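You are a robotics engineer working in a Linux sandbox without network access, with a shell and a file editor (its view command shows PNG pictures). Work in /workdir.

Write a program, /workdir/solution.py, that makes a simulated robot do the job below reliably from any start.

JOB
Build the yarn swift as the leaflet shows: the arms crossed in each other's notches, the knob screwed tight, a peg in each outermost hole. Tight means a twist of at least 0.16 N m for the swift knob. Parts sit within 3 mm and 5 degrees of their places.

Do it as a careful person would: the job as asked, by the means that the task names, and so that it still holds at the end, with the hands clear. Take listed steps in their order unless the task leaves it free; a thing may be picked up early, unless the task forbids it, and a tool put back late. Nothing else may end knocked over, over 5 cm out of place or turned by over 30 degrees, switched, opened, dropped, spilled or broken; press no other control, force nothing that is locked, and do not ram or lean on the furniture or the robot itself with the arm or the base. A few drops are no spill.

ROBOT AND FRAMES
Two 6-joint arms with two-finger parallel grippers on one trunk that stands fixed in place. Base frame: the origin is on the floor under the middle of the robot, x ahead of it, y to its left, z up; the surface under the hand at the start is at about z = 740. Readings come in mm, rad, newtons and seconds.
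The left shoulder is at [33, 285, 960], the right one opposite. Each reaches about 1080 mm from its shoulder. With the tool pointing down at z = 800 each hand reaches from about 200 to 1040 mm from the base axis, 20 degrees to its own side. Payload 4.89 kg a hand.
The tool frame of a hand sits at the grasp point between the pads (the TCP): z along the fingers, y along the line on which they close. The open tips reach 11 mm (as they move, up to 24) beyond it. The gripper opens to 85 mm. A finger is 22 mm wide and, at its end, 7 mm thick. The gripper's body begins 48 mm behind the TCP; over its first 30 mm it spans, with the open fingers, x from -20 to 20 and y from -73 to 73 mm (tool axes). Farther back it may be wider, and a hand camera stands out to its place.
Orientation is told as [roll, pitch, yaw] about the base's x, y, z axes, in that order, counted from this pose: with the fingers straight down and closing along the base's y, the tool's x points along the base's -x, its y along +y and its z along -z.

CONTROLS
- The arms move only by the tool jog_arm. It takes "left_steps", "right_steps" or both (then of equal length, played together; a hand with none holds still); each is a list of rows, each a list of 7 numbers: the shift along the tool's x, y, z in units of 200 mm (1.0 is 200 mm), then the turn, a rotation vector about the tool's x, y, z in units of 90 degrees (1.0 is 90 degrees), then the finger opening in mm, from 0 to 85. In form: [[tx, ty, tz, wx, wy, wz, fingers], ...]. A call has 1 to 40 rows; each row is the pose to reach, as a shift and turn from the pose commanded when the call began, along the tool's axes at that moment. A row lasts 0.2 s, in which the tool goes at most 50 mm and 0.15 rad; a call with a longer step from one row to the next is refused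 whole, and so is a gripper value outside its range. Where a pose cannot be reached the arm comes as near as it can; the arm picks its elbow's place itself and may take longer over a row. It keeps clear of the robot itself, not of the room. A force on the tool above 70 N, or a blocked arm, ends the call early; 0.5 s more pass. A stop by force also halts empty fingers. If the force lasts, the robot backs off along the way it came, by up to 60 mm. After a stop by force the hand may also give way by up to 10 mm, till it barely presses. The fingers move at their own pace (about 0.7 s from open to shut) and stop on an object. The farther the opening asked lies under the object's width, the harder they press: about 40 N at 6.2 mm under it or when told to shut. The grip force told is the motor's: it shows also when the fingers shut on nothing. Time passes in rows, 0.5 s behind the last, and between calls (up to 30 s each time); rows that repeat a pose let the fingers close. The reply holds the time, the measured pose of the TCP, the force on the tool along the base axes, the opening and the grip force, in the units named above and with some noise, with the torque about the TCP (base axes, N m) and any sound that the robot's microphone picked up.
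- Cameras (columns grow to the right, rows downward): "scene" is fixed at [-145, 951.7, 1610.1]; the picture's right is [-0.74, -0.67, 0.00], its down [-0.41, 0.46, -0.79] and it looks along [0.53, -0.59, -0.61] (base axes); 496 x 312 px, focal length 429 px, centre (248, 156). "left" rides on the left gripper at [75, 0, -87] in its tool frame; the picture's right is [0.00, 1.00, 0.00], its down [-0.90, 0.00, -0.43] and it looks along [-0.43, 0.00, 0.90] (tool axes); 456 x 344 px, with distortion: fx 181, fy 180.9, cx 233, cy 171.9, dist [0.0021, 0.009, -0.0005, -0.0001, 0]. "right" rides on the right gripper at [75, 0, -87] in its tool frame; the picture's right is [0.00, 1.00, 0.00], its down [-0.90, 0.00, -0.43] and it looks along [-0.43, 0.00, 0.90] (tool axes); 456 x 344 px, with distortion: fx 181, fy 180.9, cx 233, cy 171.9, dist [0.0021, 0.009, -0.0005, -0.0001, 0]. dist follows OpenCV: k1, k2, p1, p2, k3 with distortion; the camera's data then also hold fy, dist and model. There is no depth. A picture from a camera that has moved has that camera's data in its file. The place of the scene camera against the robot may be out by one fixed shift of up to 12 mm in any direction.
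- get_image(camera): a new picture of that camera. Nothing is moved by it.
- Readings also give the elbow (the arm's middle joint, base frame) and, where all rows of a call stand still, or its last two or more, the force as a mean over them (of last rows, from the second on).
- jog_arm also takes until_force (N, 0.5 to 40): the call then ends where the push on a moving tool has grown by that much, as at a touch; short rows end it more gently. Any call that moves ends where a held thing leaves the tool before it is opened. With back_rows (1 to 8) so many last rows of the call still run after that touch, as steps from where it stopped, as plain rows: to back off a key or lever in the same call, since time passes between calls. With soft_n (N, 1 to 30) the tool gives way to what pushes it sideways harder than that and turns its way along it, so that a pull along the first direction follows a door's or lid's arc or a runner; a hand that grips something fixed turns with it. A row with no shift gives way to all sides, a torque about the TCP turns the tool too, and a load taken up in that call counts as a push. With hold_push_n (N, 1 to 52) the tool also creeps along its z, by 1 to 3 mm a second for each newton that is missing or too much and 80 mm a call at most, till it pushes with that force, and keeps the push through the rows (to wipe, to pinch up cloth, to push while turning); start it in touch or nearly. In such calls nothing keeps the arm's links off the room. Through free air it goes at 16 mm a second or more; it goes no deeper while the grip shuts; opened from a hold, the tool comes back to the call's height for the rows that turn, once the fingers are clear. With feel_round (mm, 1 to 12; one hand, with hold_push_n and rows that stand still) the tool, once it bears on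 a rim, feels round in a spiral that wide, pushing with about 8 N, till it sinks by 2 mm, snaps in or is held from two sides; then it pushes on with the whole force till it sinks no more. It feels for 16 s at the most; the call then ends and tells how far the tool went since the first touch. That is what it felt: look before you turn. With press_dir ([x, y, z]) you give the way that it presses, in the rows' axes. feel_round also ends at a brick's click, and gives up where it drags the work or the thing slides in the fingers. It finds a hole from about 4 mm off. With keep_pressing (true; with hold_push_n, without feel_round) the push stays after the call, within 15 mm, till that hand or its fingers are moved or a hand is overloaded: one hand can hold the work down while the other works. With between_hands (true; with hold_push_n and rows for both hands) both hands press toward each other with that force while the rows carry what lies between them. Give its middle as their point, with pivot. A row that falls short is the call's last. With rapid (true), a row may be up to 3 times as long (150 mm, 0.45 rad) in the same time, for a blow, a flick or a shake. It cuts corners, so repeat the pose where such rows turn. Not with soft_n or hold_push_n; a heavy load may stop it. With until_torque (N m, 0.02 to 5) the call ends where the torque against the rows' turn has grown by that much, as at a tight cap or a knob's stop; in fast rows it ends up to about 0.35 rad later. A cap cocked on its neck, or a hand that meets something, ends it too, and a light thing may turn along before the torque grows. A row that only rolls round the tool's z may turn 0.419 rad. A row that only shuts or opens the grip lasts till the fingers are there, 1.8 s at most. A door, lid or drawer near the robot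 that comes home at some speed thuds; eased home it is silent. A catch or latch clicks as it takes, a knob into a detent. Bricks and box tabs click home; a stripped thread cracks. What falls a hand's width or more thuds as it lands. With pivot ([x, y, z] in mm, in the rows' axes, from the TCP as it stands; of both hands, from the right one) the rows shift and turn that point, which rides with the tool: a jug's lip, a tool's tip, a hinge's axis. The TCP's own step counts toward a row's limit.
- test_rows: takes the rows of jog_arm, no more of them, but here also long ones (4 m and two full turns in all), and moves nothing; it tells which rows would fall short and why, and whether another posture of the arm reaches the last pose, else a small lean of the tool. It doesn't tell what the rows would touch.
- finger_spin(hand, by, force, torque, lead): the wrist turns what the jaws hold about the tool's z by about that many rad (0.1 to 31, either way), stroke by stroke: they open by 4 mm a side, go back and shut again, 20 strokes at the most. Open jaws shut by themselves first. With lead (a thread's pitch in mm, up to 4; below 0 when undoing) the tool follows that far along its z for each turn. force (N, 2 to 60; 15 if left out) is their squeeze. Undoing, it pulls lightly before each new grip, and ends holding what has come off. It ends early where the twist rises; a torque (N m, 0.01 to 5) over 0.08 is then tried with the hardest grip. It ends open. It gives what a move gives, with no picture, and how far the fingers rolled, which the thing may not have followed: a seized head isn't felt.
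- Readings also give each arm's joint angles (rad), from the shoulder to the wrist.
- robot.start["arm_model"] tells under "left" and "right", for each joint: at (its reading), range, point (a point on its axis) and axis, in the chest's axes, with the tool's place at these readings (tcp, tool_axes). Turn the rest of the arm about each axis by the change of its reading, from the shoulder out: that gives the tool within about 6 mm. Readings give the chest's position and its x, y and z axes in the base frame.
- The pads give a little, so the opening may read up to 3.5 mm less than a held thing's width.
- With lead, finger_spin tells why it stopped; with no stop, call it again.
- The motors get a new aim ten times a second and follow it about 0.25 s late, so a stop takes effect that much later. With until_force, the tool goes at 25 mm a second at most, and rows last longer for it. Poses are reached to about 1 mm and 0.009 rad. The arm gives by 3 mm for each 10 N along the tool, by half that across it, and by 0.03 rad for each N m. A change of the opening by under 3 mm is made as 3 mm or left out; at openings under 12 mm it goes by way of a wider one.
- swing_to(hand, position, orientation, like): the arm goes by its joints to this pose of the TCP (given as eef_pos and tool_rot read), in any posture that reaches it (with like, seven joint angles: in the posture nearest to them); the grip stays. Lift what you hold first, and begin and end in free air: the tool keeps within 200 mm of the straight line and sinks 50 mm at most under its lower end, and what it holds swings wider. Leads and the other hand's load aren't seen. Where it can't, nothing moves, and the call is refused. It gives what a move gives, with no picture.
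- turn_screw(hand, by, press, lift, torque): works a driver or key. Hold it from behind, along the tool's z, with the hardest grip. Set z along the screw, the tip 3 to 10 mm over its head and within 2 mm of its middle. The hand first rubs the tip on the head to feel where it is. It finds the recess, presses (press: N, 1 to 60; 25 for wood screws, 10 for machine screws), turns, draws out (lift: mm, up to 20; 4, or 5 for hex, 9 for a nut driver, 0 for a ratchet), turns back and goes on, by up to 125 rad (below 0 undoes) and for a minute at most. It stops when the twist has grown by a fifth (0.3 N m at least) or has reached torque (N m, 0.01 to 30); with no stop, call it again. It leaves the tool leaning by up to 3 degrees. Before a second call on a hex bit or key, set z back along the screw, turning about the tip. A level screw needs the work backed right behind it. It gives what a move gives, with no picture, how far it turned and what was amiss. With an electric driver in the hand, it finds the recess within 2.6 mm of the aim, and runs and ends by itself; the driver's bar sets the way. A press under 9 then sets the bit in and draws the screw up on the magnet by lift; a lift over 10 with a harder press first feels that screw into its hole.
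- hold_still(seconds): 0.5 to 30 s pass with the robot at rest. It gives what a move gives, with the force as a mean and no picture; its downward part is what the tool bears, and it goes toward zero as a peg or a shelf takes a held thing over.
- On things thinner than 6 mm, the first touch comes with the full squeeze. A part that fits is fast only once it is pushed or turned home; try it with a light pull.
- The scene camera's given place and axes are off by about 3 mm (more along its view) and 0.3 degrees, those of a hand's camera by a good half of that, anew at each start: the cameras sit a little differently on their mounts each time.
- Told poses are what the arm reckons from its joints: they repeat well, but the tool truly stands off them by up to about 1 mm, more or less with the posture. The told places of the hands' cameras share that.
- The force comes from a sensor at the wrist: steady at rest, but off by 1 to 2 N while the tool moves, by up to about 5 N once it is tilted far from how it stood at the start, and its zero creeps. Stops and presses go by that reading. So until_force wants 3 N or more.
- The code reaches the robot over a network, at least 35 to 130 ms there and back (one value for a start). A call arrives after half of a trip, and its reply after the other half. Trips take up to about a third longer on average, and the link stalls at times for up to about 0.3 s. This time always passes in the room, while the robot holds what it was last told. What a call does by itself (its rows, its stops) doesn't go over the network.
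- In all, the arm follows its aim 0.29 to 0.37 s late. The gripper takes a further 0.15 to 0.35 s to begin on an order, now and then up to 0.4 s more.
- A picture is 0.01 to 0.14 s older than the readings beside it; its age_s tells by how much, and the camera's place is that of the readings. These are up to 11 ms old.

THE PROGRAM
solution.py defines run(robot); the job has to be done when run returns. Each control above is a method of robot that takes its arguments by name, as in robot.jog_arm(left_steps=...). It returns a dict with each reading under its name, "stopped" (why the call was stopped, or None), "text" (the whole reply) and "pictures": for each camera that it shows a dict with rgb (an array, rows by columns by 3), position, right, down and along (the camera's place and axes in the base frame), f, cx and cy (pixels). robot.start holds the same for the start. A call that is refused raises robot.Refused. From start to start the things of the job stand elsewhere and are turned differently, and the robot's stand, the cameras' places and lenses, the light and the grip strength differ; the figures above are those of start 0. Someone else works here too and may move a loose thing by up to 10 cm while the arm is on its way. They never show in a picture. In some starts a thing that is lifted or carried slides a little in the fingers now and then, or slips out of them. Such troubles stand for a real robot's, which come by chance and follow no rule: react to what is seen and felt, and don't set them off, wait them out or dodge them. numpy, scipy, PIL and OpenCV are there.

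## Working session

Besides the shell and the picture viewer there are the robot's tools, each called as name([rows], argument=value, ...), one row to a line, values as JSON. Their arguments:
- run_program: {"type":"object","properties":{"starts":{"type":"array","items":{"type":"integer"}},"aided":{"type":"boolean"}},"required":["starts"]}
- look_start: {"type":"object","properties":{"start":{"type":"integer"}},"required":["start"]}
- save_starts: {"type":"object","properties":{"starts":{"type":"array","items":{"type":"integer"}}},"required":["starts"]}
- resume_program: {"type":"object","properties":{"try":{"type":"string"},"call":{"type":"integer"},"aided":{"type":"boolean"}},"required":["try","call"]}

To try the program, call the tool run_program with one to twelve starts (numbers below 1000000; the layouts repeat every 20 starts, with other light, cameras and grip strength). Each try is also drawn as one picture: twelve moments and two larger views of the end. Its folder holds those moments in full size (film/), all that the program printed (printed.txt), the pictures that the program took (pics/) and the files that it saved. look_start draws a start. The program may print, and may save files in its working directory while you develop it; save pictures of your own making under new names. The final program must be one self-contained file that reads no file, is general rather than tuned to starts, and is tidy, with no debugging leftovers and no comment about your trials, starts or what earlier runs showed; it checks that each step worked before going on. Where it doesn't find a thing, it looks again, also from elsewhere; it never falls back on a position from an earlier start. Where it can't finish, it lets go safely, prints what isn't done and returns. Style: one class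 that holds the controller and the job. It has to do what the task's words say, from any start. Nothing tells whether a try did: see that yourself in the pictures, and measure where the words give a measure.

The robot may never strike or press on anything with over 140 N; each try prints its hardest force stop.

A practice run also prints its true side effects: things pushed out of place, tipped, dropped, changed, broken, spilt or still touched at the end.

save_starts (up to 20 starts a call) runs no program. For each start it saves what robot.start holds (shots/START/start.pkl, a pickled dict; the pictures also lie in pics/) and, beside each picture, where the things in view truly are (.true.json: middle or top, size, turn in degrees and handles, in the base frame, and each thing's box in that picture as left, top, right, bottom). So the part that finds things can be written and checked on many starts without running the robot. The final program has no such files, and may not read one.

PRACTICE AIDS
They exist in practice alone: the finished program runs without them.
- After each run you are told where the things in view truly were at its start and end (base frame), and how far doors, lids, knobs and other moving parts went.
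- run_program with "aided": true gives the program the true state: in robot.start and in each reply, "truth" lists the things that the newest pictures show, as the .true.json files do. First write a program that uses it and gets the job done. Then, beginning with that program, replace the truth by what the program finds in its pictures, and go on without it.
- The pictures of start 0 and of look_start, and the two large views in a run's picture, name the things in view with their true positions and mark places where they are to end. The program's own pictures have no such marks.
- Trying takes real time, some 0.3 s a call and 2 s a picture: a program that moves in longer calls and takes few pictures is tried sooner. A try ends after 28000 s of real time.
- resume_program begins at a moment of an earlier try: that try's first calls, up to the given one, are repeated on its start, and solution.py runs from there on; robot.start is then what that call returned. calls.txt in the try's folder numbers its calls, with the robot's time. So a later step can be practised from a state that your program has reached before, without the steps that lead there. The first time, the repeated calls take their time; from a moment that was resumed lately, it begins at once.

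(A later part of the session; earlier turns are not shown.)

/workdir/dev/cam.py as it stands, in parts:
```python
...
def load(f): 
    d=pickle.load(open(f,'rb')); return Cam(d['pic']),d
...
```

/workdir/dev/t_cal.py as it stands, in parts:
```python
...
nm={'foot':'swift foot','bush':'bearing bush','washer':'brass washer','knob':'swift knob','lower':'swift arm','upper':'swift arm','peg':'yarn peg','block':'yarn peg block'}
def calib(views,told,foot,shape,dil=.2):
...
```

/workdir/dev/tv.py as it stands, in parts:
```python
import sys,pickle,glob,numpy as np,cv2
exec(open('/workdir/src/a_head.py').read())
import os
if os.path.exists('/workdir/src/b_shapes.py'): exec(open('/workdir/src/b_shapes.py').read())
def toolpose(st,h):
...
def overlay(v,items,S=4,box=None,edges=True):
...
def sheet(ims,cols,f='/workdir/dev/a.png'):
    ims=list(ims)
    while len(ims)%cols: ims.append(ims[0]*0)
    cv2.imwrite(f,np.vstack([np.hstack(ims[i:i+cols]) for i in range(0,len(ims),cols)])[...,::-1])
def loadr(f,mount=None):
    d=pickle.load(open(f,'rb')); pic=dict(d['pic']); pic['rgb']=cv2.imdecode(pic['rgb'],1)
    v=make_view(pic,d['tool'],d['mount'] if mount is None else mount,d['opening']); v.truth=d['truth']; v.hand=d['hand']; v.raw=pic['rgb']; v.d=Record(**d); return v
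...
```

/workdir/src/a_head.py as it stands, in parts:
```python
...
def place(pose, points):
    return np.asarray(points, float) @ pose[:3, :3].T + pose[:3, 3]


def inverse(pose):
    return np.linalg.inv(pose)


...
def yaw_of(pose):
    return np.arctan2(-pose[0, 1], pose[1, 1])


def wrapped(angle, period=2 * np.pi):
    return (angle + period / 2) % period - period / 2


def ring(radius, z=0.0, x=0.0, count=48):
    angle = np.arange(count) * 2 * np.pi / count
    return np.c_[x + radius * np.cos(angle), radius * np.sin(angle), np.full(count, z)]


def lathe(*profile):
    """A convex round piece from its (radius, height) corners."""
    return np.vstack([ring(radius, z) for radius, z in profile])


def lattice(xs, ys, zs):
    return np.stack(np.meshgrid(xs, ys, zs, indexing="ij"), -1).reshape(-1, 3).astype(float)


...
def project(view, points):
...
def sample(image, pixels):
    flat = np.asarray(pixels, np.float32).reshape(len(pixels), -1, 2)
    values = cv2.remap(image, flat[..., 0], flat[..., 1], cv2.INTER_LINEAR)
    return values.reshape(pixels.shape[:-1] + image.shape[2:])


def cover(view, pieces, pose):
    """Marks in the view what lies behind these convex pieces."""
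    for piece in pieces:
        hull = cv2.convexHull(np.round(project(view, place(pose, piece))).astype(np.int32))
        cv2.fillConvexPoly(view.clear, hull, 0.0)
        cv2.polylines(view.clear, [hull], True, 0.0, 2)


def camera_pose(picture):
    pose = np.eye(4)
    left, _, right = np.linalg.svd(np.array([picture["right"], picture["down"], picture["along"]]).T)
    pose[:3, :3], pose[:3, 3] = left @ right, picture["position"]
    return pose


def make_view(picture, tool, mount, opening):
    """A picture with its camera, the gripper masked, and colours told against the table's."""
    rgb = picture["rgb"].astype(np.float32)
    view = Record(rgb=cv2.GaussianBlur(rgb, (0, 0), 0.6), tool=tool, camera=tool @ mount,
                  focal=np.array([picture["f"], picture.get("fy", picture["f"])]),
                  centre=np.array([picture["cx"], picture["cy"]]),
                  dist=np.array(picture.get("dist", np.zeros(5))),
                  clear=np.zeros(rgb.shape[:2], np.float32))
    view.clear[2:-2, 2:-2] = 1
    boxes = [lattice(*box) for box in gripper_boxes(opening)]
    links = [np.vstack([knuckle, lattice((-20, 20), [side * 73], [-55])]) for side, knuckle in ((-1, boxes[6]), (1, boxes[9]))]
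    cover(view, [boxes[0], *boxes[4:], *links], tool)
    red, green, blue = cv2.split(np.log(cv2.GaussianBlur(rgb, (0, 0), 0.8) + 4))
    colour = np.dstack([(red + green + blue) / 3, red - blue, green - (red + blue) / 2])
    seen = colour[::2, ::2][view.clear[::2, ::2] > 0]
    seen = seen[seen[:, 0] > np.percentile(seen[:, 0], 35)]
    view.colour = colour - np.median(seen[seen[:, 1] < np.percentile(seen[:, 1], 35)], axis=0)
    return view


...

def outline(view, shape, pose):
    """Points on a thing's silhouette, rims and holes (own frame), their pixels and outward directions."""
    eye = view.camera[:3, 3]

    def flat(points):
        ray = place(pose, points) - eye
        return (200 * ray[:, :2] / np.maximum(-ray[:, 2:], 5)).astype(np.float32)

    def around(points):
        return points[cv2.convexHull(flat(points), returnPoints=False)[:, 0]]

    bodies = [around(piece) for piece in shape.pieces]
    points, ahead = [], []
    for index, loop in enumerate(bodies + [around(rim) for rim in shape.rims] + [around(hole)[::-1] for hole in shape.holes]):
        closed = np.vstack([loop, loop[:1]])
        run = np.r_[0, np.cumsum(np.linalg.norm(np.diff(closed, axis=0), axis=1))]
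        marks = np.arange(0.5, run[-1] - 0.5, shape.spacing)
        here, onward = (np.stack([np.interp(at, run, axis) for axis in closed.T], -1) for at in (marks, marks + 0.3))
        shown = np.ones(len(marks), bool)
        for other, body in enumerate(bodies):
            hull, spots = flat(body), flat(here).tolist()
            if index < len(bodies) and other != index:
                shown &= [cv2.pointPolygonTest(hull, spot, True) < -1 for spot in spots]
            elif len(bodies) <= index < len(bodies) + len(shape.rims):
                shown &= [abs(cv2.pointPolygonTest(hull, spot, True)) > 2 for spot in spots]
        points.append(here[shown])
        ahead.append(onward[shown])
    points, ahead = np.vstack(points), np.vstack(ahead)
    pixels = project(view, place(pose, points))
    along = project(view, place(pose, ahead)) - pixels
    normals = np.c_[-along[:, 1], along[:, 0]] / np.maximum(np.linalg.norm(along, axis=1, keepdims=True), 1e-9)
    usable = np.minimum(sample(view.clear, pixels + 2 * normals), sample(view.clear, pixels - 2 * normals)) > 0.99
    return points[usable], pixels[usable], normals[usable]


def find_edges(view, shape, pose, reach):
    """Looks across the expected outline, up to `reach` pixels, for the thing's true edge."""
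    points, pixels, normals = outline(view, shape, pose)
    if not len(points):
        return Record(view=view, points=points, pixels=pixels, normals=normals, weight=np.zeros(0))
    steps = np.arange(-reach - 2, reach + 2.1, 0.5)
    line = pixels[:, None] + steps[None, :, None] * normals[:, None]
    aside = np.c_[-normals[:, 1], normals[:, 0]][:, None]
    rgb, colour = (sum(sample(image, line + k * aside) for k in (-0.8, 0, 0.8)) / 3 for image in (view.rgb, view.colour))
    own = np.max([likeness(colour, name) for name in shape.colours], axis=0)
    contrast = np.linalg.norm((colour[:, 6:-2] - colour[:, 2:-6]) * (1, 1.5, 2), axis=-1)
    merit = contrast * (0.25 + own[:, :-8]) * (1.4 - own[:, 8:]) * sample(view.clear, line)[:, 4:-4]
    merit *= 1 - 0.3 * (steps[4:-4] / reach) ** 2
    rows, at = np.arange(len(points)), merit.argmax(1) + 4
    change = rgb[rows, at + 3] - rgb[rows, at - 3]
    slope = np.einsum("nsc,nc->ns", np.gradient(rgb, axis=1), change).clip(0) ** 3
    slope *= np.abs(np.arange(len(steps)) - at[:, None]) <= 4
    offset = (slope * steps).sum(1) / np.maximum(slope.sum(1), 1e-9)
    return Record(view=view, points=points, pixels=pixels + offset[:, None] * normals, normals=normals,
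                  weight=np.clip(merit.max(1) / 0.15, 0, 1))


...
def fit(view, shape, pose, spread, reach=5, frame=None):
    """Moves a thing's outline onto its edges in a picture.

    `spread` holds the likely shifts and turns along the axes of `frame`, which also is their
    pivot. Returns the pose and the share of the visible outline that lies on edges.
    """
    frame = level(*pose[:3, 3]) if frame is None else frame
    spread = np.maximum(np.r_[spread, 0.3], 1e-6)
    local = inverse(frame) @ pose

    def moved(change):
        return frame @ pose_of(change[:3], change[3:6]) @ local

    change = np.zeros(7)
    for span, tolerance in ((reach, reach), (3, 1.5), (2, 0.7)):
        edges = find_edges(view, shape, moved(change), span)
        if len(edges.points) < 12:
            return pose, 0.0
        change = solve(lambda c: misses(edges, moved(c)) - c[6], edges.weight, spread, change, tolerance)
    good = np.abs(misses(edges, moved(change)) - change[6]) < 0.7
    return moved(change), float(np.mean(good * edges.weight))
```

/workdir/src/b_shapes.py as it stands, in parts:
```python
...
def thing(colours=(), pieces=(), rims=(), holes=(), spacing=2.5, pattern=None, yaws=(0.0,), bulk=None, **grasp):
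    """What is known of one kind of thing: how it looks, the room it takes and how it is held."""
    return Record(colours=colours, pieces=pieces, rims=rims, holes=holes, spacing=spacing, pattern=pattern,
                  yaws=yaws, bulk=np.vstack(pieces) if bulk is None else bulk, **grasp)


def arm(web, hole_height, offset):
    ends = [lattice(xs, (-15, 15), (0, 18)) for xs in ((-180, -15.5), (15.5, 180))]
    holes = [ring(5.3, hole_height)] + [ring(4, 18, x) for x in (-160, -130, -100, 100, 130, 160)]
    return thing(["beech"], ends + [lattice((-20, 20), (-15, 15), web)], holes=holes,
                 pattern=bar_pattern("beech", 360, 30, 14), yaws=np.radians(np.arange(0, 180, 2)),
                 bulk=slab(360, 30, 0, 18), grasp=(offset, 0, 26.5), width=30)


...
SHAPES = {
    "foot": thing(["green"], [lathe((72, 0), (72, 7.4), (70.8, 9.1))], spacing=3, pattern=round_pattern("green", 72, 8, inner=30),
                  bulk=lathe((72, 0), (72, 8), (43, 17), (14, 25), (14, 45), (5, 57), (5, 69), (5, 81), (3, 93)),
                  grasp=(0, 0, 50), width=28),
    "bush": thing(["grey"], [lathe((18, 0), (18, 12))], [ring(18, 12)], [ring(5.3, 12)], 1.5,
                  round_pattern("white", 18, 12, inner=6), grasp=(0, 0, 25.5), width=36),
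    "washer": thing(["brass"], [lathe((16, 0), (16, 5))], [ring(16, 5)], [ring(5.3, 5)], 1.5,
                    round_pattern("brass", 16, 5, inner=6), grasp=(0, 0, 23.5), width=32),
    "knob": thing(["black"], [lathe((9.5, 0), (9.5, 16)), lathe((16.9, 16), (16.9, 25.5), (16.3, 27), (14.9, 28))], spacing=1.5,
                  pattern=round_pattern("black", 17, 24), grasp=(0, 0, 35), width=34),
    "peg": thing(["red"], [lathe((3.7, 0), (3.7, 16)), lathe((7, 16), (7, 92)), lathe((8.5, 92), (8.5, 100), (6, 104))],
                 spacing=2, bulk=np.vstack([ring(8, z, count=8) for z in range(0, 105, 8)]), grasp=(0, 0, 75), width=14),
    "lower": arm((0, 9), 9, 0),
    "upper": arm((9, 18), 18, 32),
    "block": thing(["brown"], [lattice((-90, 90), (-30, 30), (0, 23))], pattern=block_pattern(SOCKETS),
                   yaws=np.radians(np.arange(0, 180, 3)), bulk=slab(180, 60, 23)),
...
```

View /workdir/dev/a.png

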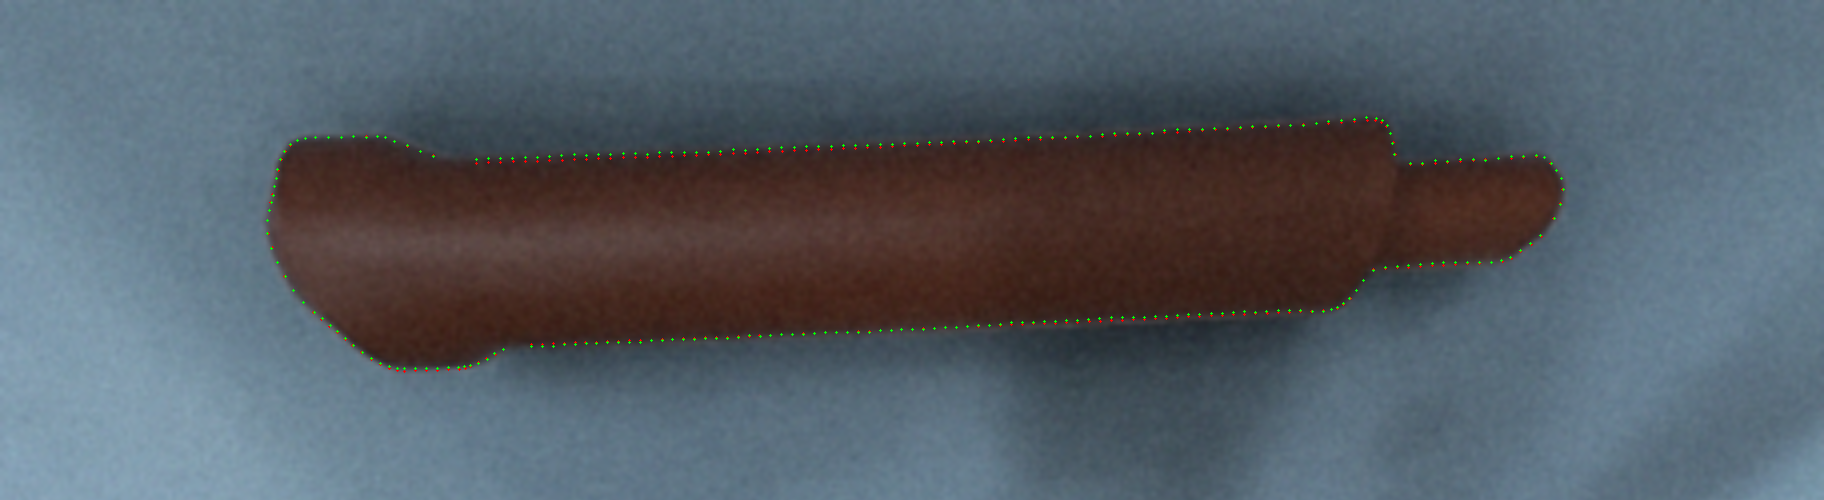

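```bash
cd /workdir && sed -i 's/\[lathe((72, 0), (72, 7.4), (70.8, 9.1))\]/[lathe((72, 1.5), (72, 9.2), (70.8, 10.9))]/' src/b_shapes.py && python3 - <<'E'
s=open('src/b_shapes.py').read()
s=s.replace('''[lathe((3.7, 0), (3.7, 16)), lathe((7, 16), (7, 92)), lathe((8.5, 92), (8.5, 100), (6, 104))],
                 spacing=2,''','''[lathe((2.5, 0), (3.7, 1.5), (3.7, 17)), lathe((6.7, 16), (6.7, 91)),
                           lathe((6.7, 90), (8.5, 95), (8.5, 100), (5, 104))],
                 spacing=1.5,''')
open('src/b_shapes.py','w').write(s)
E
python3 dev/t_cal.py runs/010_start4 runs/010_start5 runs/010_start13 | cut -c1-150
cat > dev/t_hand.py <<'E'
__name__='x'; exec(open('/workdir/dev/t_cal.py').read())
ims=[]
for run in sys.argv[1:]:
    V=[loadr(f) for f in sorted(glob.glob(run+'/v*.pkl'))]; M={}
    for h in('left','right'):
        vs=[v for v in V if v.hand==h and v.d.who.endswith('calibrate')]
        M[h]=calib(vs,vs[0].d.told,vs[0].d.at['foot'],SHAPES['foot'])[0]
    for i,v in enumerate(V):
        v.camera=v.tool@M[v.hand]
        if v.d.load and v.d.load['name'].startswith('peg'):
            P0=v.tool@v.d.load['pose']; sh=SHAPES['peg']
            P,q=fit(v,sh,P0,(.5,.3,.5,.003,.008,.003),3,v.tool); Q,q2=fit(v,sh,P0,(4,.3,4,.003,.1,.003),7,v.tool)
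            t=[t for t in v.truth if t['name']=='yarn peg']; t=max(t,key=lambda t:t['centre'][2])
            f=lambda P:(inverse(v.tool)@P)
            print(i+1,v.d.load['pose'][:3,3],f(P)[:3,3],'%.2f'%q,f(Q)[:3,3],'%.2f'%q2,'tilt %.1f'%np.degrees(np.arcsin(f(Q)[0,2])),'truth',place(inverse(v.tool),t['centre']),t['tilt'])
            a=overlay(v,[(sh,Q)],S=5,box=460)[:,110:350]; a=(255*(a/255.)**.7).astype(np.uint8)
            u=V[i-1] if not V[i-1].d.load else V[i-2]; u.camera=u.tool@M[u.hand]
            P,q=fit(u,sh,u.d.at[v.d.load['name']],(4,4,0,0,0,0),7); b=overlay(u,[(sh,P)],S=5,box=460)[:,110:350]; b=(255*(b/255.)**.7).astype(np.uint8)
            ims.append(np.vstack([a,b]))
sheet(ims,8 if len(ims)<9 else 9)
E
python3 dev/t_hand.py runs/010_start4 runs/010_start5
```

```text
runs/010_start4 left [-3.63 -0.48  0.72] [-0.32 -0.1  -0.08] dil 0.03 res 0.24
  foot dz -0.1 [0.35 0.46] q1.00  lower dz -0.1 [-0.07  0.89] q1.00  upper dz 0.1 [0.79 0.63] q0.99
runs/010_start4 right [ 1.74  0.61 -2.36] [-0.09  0.12  0.02] dil -0.00 res 0.21
  bush dz -0.9 [-0.54  1.65] q0.90  washer dz -1.3 [0.53 0.88] q0.77  knob dz -0.7 [-0.02  1.53] q0.96
runs/010_start5 left [-0.16  0.53  1.89] [-0.08  0.02 -0.02] dil 0.05 res 0.18
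  lower dz 0.4 [0.22 0.27] q1.00  upper dz 0.4 [-0.07  0.42] q1.00
runs/010_start5 right [-0.32  0.61  0.38] [-0.06  0.04 -0.04] dil 0.04 res 0.24
  bush dz -1.6 [-0.46  0.1 ] q0.92  washer dz -0.3 [ 0.09 -0.99] q0.81  knob dz -1.3 [-0.1  -0.58] q1.00
runs/010_start13 left [-0.97 -0.2  -0.16] [-0.06  0.1   0.04] dil 0.03 res 0.24
  lower dz 0.1 [-0.43 -0.68] q1.00  upper dz -0.1 [-0.69 -0.78] q1.00  washer dz -2.1 [-0.44 -0.8 ] q0.92  washer dz -2.3 [-0.69 -0.97] q0.98  washer 
runs/010_start13 right [-1.45 -1.82 -3.45] [-0.27  0.    0.03] dil -0.01 res 0.19
  bush dz -1.1 [ 0.76 -0.9 ] q0.86
42 [-0.24  0.   75.4 ] [ 0.26  0.68 75.86] 0.93 [ 0.39  0.71 75.97] 0.98 tilt 0.1 truth [ 0.56 -0.33 23.43] 0
45 [ 0.25  0.   74.9 ] [ 0.52  0.66 75.15] 0.90 [ 0.32  0.65 74.98] 0.93 tilt 0.3 truth [-0.23  0.09 22.77] 0
48 [-0.13  0.   75.  ] [-0.73  0.69 74.7 ] 0.95 [-1.46  0.68 74.99] 0.95 tilt 0.3 truth [-1.82  2.05 23.09] 0
51 [ 0.31  0.   75.3 ] [-0.35  0.58 74.87] 0.64 [-2.24  0.65 74.36] 0.95 tilt 1.1 truth [-2.94  1.5  23.18] 0
37 [ 0.03  0.   75.2 ] [-0.33 -0.5  74.83] 0.95 [-0.41 -0.51 74.49] 0.95 tilt 0.3 truth [-0.44 -0.11 22.81] 0
40 [-0.41  0.   75.  ] [-0.06 -0.53 75.3 ] 0.82 [-0.26 -0.55 76.73] 0.93 tilt 1.3 truth [ 0.05 -0.08 25.57] 0
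41 [-0.54 -0.38 75.03] [-0.38 -0.6  75.01] 0.73 [-0.4  -0.61 76.84] 0.91 tilt 1.3 truth [ 0.56 -0.25 25.48] 0
44 [-0.16  0.   74.6 ] [ 0.07 -0.54 74.68] 0.95 [ 0.28 -0.54 74.31] 0.93 tilt 0.1 truth [ 1.74  0.57 22.17] 0
49 [-0.18  0.   74.7 ] [-0.45 -0.49 74.48] 0.93 [-0.53 -0.49 74.26] 0.90 tilt 0.2 truth [-0.04  0.77 23.08] 0
```

View /workdir/dev/a.png

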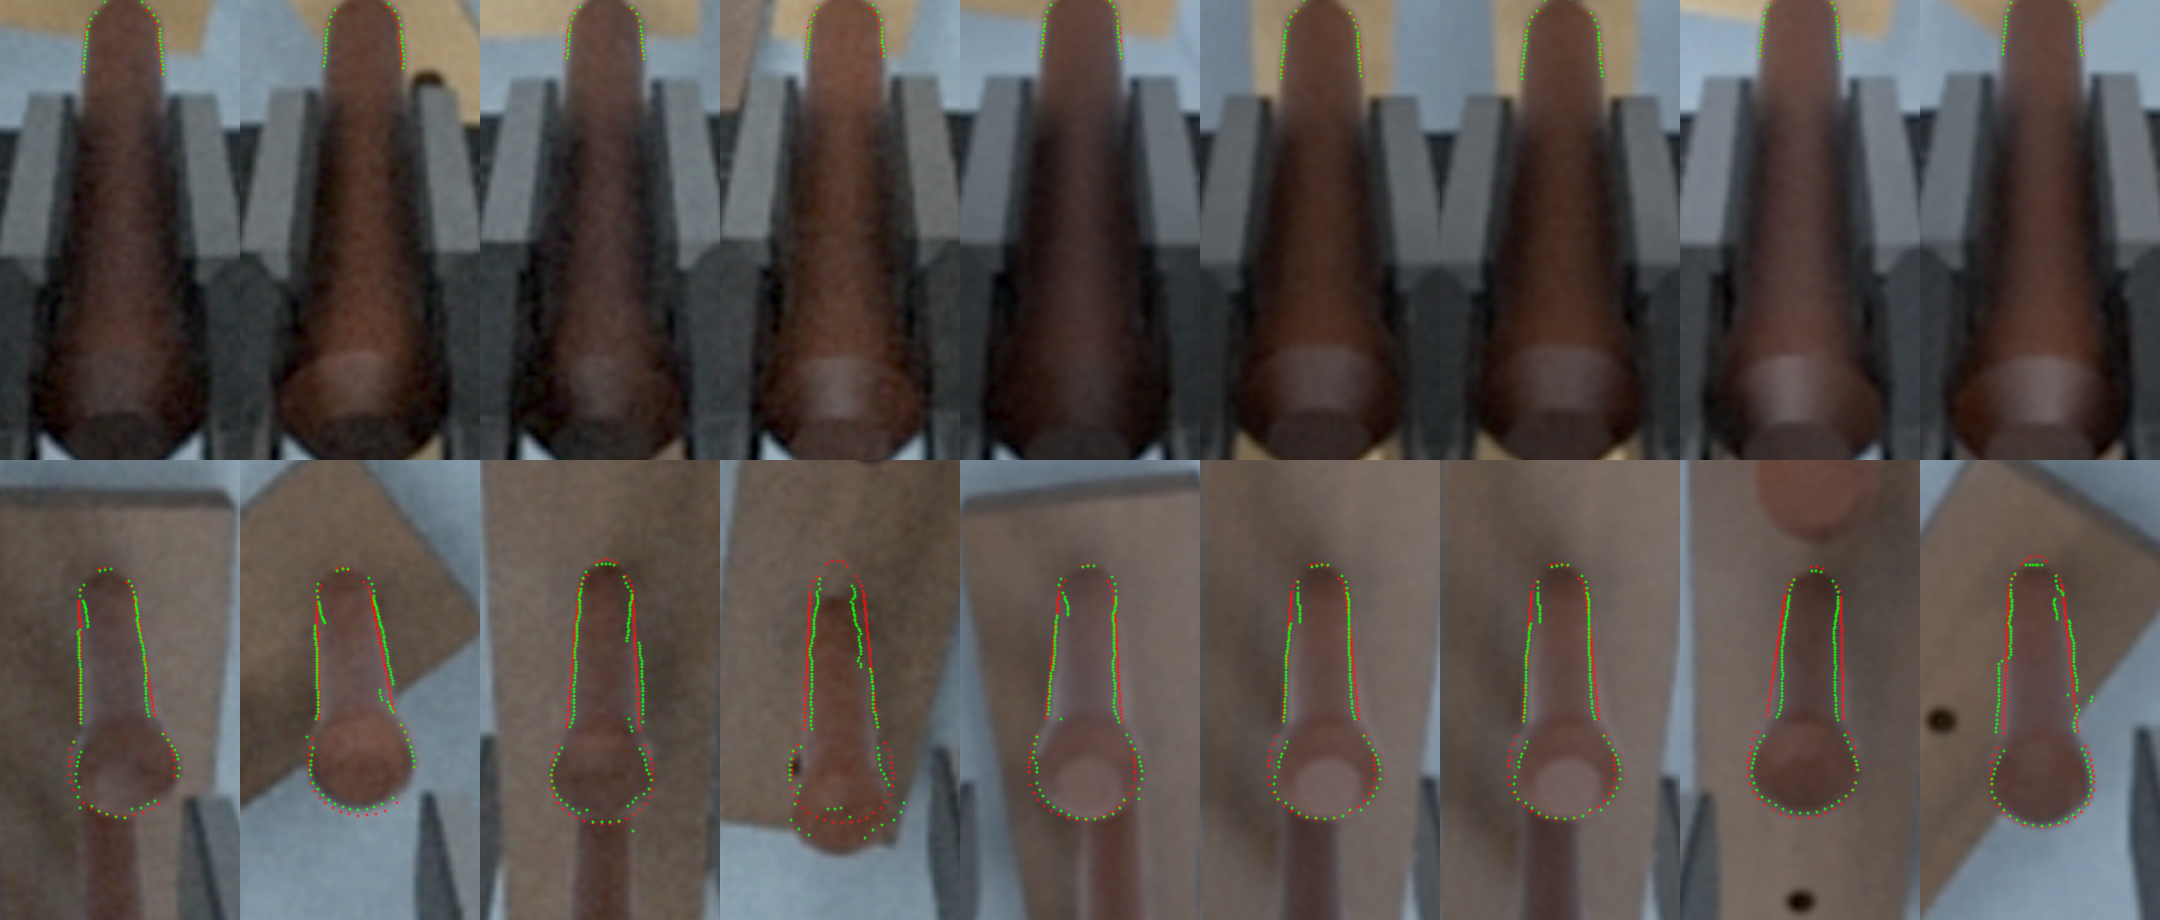

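```bash
cd /workdir && python3 - <<'E'
s=open('src/a_head.py').read()
a=s.index('def cover('); b=s.index('def camera_pose(')
s=s[:a]+'''def masked(view, pieces, pose):
    """The view without what lies behind these convex pieces."""
    clear = view.clear.copy()
    for piece in pieces:
        hull = cv2.convexHull(np.round(project(view, place(pose, piece))).astype(np.int32))
        cv2.fillConvexPoly(clear, hull, 0.0)
        cv2.polylines(clear, [hull], True, 0.0, 2)
    return Record(**{**vars(view), "clear": clear})


'''+s[b:]
s=s.replace("    cover(view, [boxes[0], *boxes[4:], *links], tool)","    view = masked(view, [boxes[0], *boxes[4:], *links], tool)")
open('src/a_head.py','w').write(s)
s=open('src/b_shapes.py').read()
s=s.replace("[lathe((18, 0), (18, 12))], [ring(18, 12)]","[lathe((17.85, 0), (17.85, 12))], [ring(17.85, 12)]").replace("[lathe((16, 0), (16, 5))], [ring(16, 5)]","[lathe((15.9, 0), (15.9, 5))], [ring(15.9, 5)]").replace("(16.9, 16), (16.9, 25.5), (16.3, 27), (14.9, 28)","(16.8, 16), (16.8, 25.5), (16.2, 27), (14.8, 28)")
open('src/b_shapes.py','w').write(s)
E
cat > dev/t_hand2.py <<'E'
__name__='x'; exec(open('/workdir/dev/t_cal.py').read())
ims=[]
for run in sys.argv[2:]:
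    V=[loadr(f) for f in sorted(glob.glob(run+'/v*.pkl'))]; M={}
    for h in('left','right'):
        vs=[v for v in V if v.hand==h and v.d.who.endswith('calibrate')]
        M[h]=calib(vs,vs[0].d.told,vs[0].d.at['foot'],SHAPES['foot'])[0]
    for i,v in enumerate(V):
        v.camera=v.tool@M[v.hand]
        if v.d.load and v.d.load['name'].split()[0] in sys.argv[1].split(','):
            k=v.d.load['name'].split()[0]; P0=v.tool@v.d.load['pose']; sh=SHAPES[k]
            P,q=fit(v,sh,P0,(.7,1,.5,.003,.008,.003),3,v.tool); Q,q2=fit(v,sh,P0,(4,1,4,.003,.1,.003),7,v.tool)
            f=lambda P:(inverse(v.tool)@P)
            t=[t for t in v.truth or [] if t['name']==nm[k]]; tr=''
            if t: t=max(t,key=lambda t:t['centre'][2]); tr=str(place(inverse(v.tool),t['centre'])+[0,0,t['size'][2]/2])+' '+str(t['tilt'])
            print(run[-7:],i+1,k,v.d.load['pose'][:3,3],f(P)[:3,3],'%.2f'%q,f(Q)[:3,3],'%.2f'%q2,'tilt %.1f'%np.degrees(np.arcsin(f(Q)[0,2])),'T',tr)
            a=overlay(v,[(sh,Q)],S=4 if k not in('lower','upper') else 1,box=300); ims.append((255*(a/255.)**.7).astype(np.uint8))
sheet(ims,6)
E
python3 dev/t_hand2.py bush,washer,knob,lower,upper runs/010_start4 runs/010_start5 runs/010_start13
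```

```text
_start4 25 bush [ 0.16  0.   25.7 ] [ 0.2   0.82 25.62] 0.83 [ 0.2   0.73 25.67] 0.56 tilt 1.3 T [ 0.   -0.09 26.03] 0
_start4 26 bush [ 0.57  0.59 26.13] [ 0.1   0.81 25.82] 0.84 [ 0.56  0.82 25.17] 0.55 tilt 0.0 T [ 0.02 -0.42 25.49] 0
_start4 27 bush [ 0.53  0.77 26.3 ] [ 0.02  0.83 25.93] 0.84 [ 0.33  0.85 25.45] 0.56 tilt 0.6 T [-0.48 -0.52 25.39] 0
_start4 30 lower [-0.21  0.   27.3 ] [ 0.32  0.49 27.46] 0.96 [ 0.38  0.49 28.03] 0.97 tilt -0.7 T [ 0.97  0.52 27.81] 0
_start4 33 upper [31.88  0.   25.6 ] [30.88  0.29 25.34] 0.94 [30.7   0.29 25.35] 0.95 tilt -0.0 T [30.54  0.18 25.98] 180
_start4 36 washer [-0.33  0.   23.1 ] [-0.39  0.7  23.06] 0.47 [-1.33  0.88 24.04] 0.55 tilt 1.1 T [-0.63 -0.7  23.08] 0
_start4 39 knob [ 0.26  0.   35.6 ] [ 0.47  0.81 35.7 ] 1.00 [ 0.44  0.8  35.93] 1.00 tilt -0.6 T [ 0.55 -0.34 35.67] 0
_start5 21 bush [-0.19  0.   25.8 ] [-0.74 -0.48 25.46] 0.87 [-0.58 -0.4  25.21] 0.56 tilt 1.2 T [-0.79  0.07 25.91] 0
_start5 22 bush [-0.28 -0.34 25.89] [-0.78 -0.48 25.52] 0.86 [-0.42 -0.45 24.99] 0.57 tilt 0.8 T [-0.91  0.87 25.8 ] 0
_start5 25 lower [ 0.26  0.   26.3 ] [-0.07  0.01 26.19] 0.94 [-0.1   0.01 26.12] 0.88 tilt 0.1 T [-0.52  0.15 26.34] 0
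_start5 28 upper [32.32  0.   26.64] [32.22  0.06 26.4 ] 0.96 [32.31  0.06 26.21] 0.96 tilt -0.1 T [32.15  0.12 26.21] 180
_start5 31 washer [-0.11  0.   23.8 ] [-0.38 -0.48 23.74] 0.52 [-1.22 -0.49 24.92] 0.61 tilt 2.0 T [-0.36  0.67 24.1 ] 0
_start5 34 knob [ 0.42  0.   35.1 ] [ 0.67 -0.5  35.2 ] 0.97 [ 0.93 -0.53 35.2 ] 0.95 tilt -1.0 T [ 0.55  0.39 35.22] 0
start13 21 bush [ 0.24  0.   25.4 ] [-0.17 -0.84 25.12] 0.82 [ 0.08 -0.8  24.74] 0.59 tilt 0.7 T [ 0.19 -0.35 25.49] 0
start13 22 bush [ 0.23 -0.63 25.59] [-0.25 -0.84 25.28] 0.82 [-0.03 -0.85 24.96] 0.57 tilt 0.8 T [ 0.24 -0.45 25.39] 1
start13 23 bush [ 0.16 -0.8  25.74] [-0.32 -0.86 25.42] 0.81 [-0.09 -0.86 25.06] 0.56 tilt 0.8 T [-0.14 -0.04 25.08] 0
start13 26 lower [ 0.32  0.   25.7 ] [ 0.19 -0.34 25.48] 0.92 [ 5.02 -0.33 26.47] 0.90 tilt -0.5 T [-0.7   0.11 25.75] 0
start13 29 upper [33.11  0.   26.5 ] [32.05 -0.44 25.99] 0.95 [31.98 -0.44 25.8 ] 0.95 tilt -0.4 T [31.14 -1.02 25.94] 180
```

View /workdir/dev/a.png

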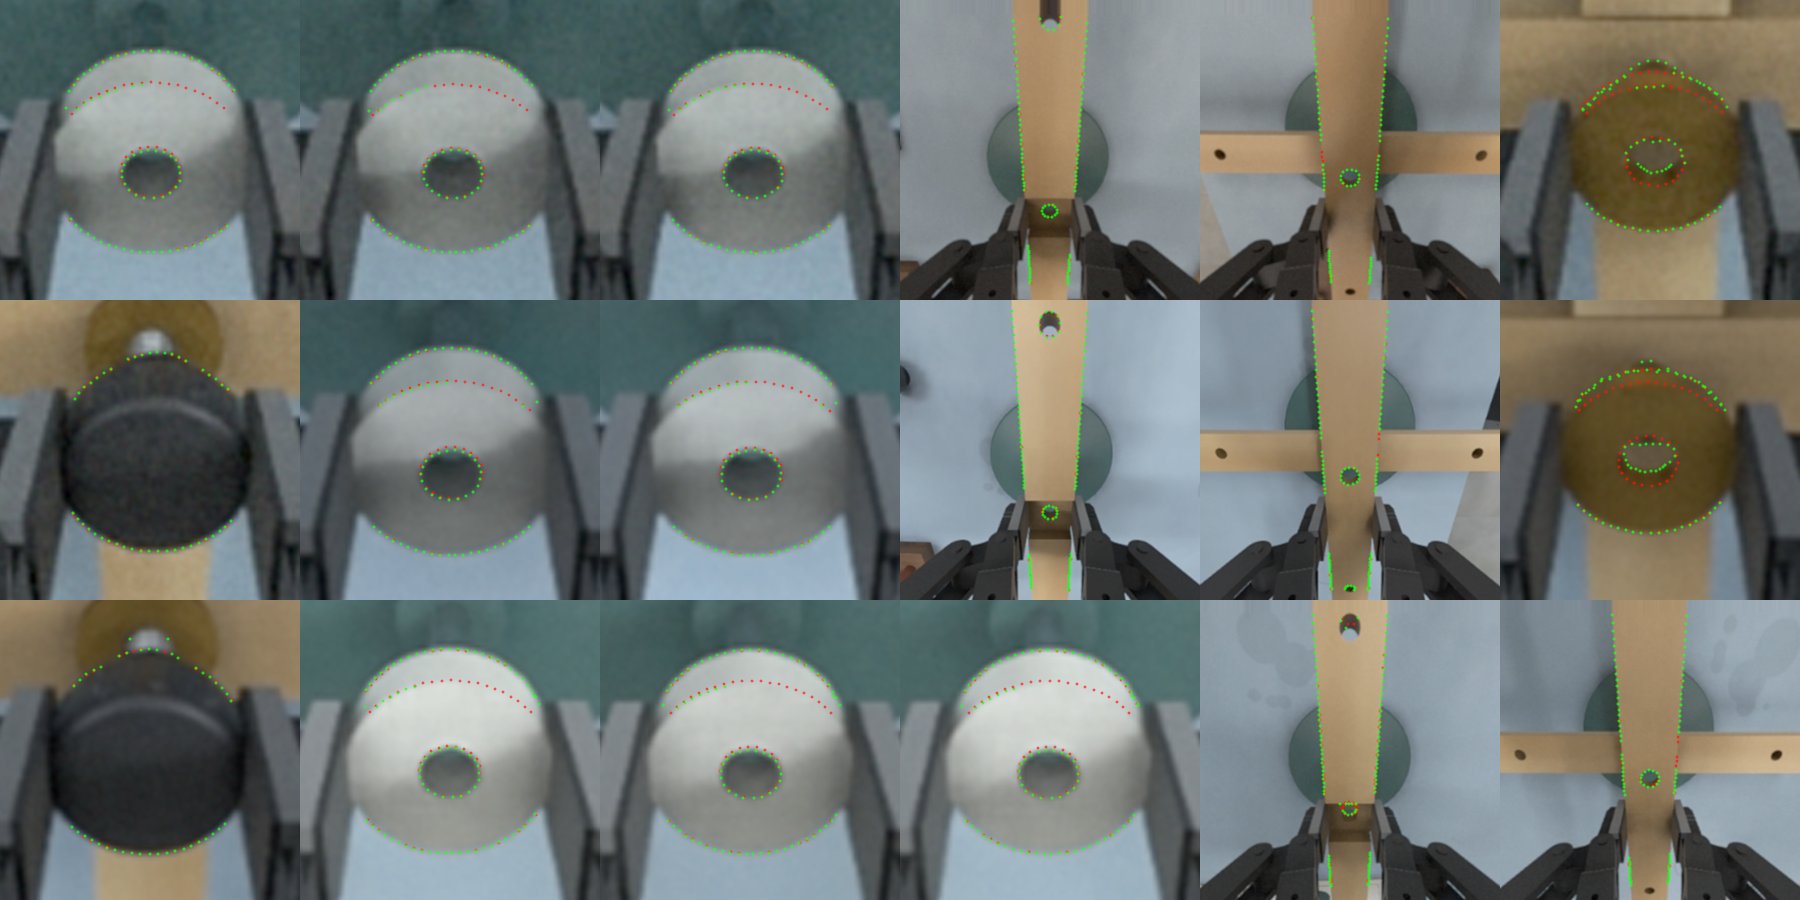

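```bash
cd /workdir && python3 - <<'E'
s=open('src/a_head.py').read()
a=s.index('def outline('); b=s.index('def find_edges(')
s=s[:a]+'''def outline(view, shape, pose):
    """Points on a thing's silhouette, rims and holes (own frame), their pixels and outward directions."""
    eye = view.camera[:3, 3]

    def flat(points):
        ray = place(pose, points) - eye
        return (200 * ray[:, :2] / np.maximum(-ray[:, 2:], 5)).astype(np.float32)

    def around(points):
        return points[cv2.convexHull(flat(points), returnPoints=False)[:, 0]]

    def walk(loop, spacing):
        closed = np.vstack([loop, loop[:1]])
        run = np.r_[0, np.cumsum(np.linalg.norm(np.diff(closed, axis=0), axis=1))]
        marks = np.arange(0.5, run[-1] - 0.5, spacing)[:, None] + (0, 0.3)
        return np.stack([np.interp(marks, run, axis) for axis in closed.T], -1)

    def depth(steps, loop):
        hull = flat(loop)
        return np.array([cv2.pointPolygonTest(hull, spot, True) for spot in flat(steps[:, 0]).tolist()])

    bodies, found = [around(piece) for piece in shape.pieces], []
    for body in bodies:
        steps = walk(body, shape.spacing)
        found.append(steps[np.all([depth(steps, other) < (9 if other is body else -1) for other in bodies], axis=0)])
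    for rim in shape.rims:
        steps = walk(around(rim), shape.spacing)
        found.append(steps[depth(steps, bodies[0]) > 3])
    for ends in shape.holes:
        far, near = sorted(ends, key=lambda end: place(pose, end[0])[2])
        steps = walk(around(far)[::-1], 1.2)
        found += [walk(around(near)[::-1], 1.2), steps[depth(steps, around(near)) > 2]]
    points, ahead = np.vstack(found).transpose(1, 0, 2)
    pixels = project(view, place(pose, points))
    along = project(view, place(pose, ahead)) - pixels
    normals = np.c_[-along[:, 1], along[:, 0]] / np.maximum(np.linalg.norm(along, axis=1, keepdims=True), 1e-9)
    usable = np.minimum(sample(view.clear, pixels + 2 * normals), sample(view.clear, pixels - 2 * normals)) > 0.99
    return points[usable], pixels[usable], normals[usable]


'''+s[b:]
s=s.replace("((reach, reach), (3, 1.5), (2, 0.7))","((reach, reach / 2), (2, 1.2), (1.5, 0.7))")
open('src/a_head.py','w').write(s)
s=open('src/b_shapes.py').read()
s=s.replace("def arm(web, hole_height, offset):","""def bore(radius, low, high, x=0.0):
    return ring(radius, low, x, 24), ring(radius, high, x, 24)


def arm(web, offset):""")
s=s.replace("holes = [ring(5.3, hole_height)] + [ring(4, 18, x) for x in","holes = [bore(5.3, *web)] + [bore(4.1, 0, 18, x) for x in")
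s=s.replace('web)], holes=holes,','web)], holes=holes, spacing=4,').replace("arm((0, 9), 9, 0)","arm((0, 9), 0)").replace("arm((9, 18), 18, 32)","arm((9, 18), 32)")
s=s.replace("[ring(5.3, 12)]","[bore(5.3, 0, 12)]").replace("[ring(5.3, 5)]","[bore(5.3, 0, 5)]")
s=s.replace('''thing(["brown"], [lattice((-90, 90), (-30, 30), (0, 23))], pattern''','''thing(["brown"], [lattice((-90, 90), (-30, 30), (0, 23))], spacing=3, pattern''')
open('src/b_shapes.py','w').write(s)
E
sed -i 's/(.7,1,.5,.003,.008,.003),3/(.6,1,3,.003,.015,.003),3/; s/(4,1,4,.003,.1,.003),7/(4,1,4,.003,.1,.003),3/' dev/t_hand2.py
python3 dev/t_hand2.py bush,washer,knob,lower,upper runs/010_start4 runs/010_start5 runs/010_start13 | cut -c1-170
python3 - <<'E'
__name__='x'; exec(open('/workdir/dev/t_cal.py').read())
for run in('runs/010_start4','runs/010_start5'):
    V=[loadr(f) for f in sorted(glob.glob(run+'/v*.pkl'))]
    vs=[v for v in V if v.hand=='right' and v.d.who.endswith('calibrate')]; M=calib(vs,vs[0].d.told,vs[0].d.at['foot'],SHAPES['foot'])[0]
    for v in V:
        if 'peg' in v.d.who and v.d.who.endswith('locate'):
            v.camera=v.tool@M; u=v
            for k,p in v.d.at.items():
                if k.startswith('peg'): u=masked(u,SHAPES['peg'].pieces,p)
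            P,q=fit(u,SHAPES['block'],v.d.at['block'],(4,4,0,0,0,.05),7); P2,q2=fit(u,SHAPES['block'],v.d.at['block'],(4,4,4,0,0,.05),7)
            t=[t for t in v.truth if t['name']=='yarn peg block'][0]
            print(round(v.tool[2,3]),P[:2,3]-t['centre'][:2],'%.1f %.2f'%(np.degrees(wrapped(yaw_of(P)-np.radians(t['yaw']),np.pi)),q),'dz %.1f'%(P2[2,3]-740))
E
```

```text
_start4 25 bush [ 0.16  0.   25.7 ] [ 0.38  0.82 25.4 ] 0.85 [ 0.66  0.82 25.08] 0.85 tilt -0.8 T [ 0.   -0.09 26.03] 0
_start4 26 bush [ 0.57  0.59 26.13] [ 0.56  0.82 25.19] 0.85 [ 0.65  0.81 25.12] 0.84 tilt -0.9 T [ 0.02 -0.42 25.49] 0
_start4 27 bush [ 0.53  0.77 26.3 ] [ 0.55  0.84 25.2 ] 0.84 [ 0.65  0.84 25.1 ] 0.85 tilt -0.8 T [-0.48 -0.52 25.39] 0
_start4 30 lower [-0.21  0.   27.3 ] [ 0.44  0.48 27.74] 0.89 [ 0.54  0.47 27.7 ] 0.94 tilt -0.9 T [ 0.97  0.52 27.81] 0
_start4 33 upper [31.88  0.   25.6 ] [30.92  0.28 24.69] 0.96 [30.69  0.29 25.13] 0.97 tilt 0.1 T [30.54  0.18 25.98] 180
_start4 36 washer [-0.33  0.   23.1 ] [-0.43  0.88 22.8 ] 0.67 [-1.29  0.9  23.95] 0.66 tilt 1.2 T [-0.63 -0.7  23.08] 0
_start4 39 knob [ 0.26  0.   35.6 ] [ 0.34  0.8  35.92] 1.00 [ 0.48  0.81 35.91] 1.00 tilt -0.6 T [ 0.55 -0.34 35.67] 0
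_start5 21 bush [-0.19  0.   25.8 ] [-0.18 -0.48 24.7 ] 0.86 [-0.04 -0.48 24.59] 0.87 tilt -0.9 T [-0.79  0.07 25.91] 0
_start5 22 bush [-0.28 -0.34 25.89] [-0.21 -0.48 24.74] 0.86 [-0.03 -0.48 24.56] 0.87 tilt -0.9 T [-0.91  0.87 25.8 ] 0
_start5 25 lower [ 0.26  0.   26.3 ] [-0.18  0.01 26.04] 0.89 [-0.21  0.01 26.08] 0.89 tilt 0.1 T [-0.52  0.15 26.34] 0
_start5 28 upper [32.32  0.   26.64] [32.3   0.06 26.16] 0.94 [32.29  0.06 26.16] 0.94 tilt -0.0 T [32.15  0.12 26.21] 180
_start5 31 washer [-0.11  0.   23.8 ] [-0.13 -0.51 23.25] 0.70 [-0.24 -0.51 23.39] 0.68 tilt 0.0 T [-0.36  0.67 24.1 ] 0
_start5 34 knob [ 0.42  0.   35.1 ] [ 0.55 -0.5  35.41] 1.00 [ 0.84 -0.51 35.25] 1.00 tilt -0.8 T [ 0.55  0.39 35.22] 0
start13 21 bush [ 0.24  0.   25.4 ] [ 0.25 -0.85 24.52] 0.82 [ 0.35 -0.85 24.44] 0.81 tilt -0.7 T [ 0.19 -0.35 25.49] 0
start13 22 bush [ 0.23 -0.63 25.59] [ 0.25 -0.85 24.57] 0.81 [ 0.44 -0.86 24.41] 0.82 tilt -1.4 T [ 0.24 -0.45 25.39] 1
start13 23 bush [ 0.16 -0.8  25.74] [ 0.2  -0.87 24.66] 0.80 [ 0.41 -0.88 24.48] 0.82 tilt -1.5 T [-0.14 -0.04 25.08] 0
start13 26 lower [ 0.32  0.   25.7 ] [ 0.11 -0.35 25.2 ] 0.87 [-0.04 -0.35 25.42] 0.88 tilt -0.5 T [-0.7   0.11 25.75] 0
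start13 29 upper [33.11  0.   26.5 ] [32.18 -0.45 25.08] 0.94 [31.96 -0.44 25.57] 0.94 tilt -0.2 T [31.14 -1.02 25.94] 180
932 [0.1  1.79] -0.4 0.98 dz -1.2
884 [0.44 2.  ] -0.5 0.93 dz -1.5
932 [0.16 1.82] -0.4 0.86 dz -1.5
884 [-17.49  76.55] 44.8 0.09 dz -1.8
932 [-17.15  76.51] 44.5 0.08 dz -1.6
884 [-0.44  1.61] -0.4 0.91 dz -0.7
932 [-0.16  1.43] -0.2 0.76 dz -1.0
884 [ 59.48 -14.13] 89.8 0.24 dz 0.1
933 [-0.29 -0.85] -0.3 0.97 dz -1.4
884 [-0.4 -0.9] -0.3 1.00 dz -1.2
932 [-0.21 -0.65] -0.1 0.99 dz -0.7
884 [-0.06 -0.71] -0.2 0.98 dz -1.0
931 [ 0.03 -1.5 ] -0.0 0.87 dz -2.0
883 [-0.65 -1.27] -0.1 0.90 dz -1.0
932 [-0.35 -1.85] 0.1 0.83 dz -1.8
884 [-1.04 -1.25] -0.0 1.00 dz -0.6
932 [-1.26 -1.49] 0.0 1.00 dz 0.1
884 [-1.3  -1.38] -0.0 0.98 dz 0.6
```

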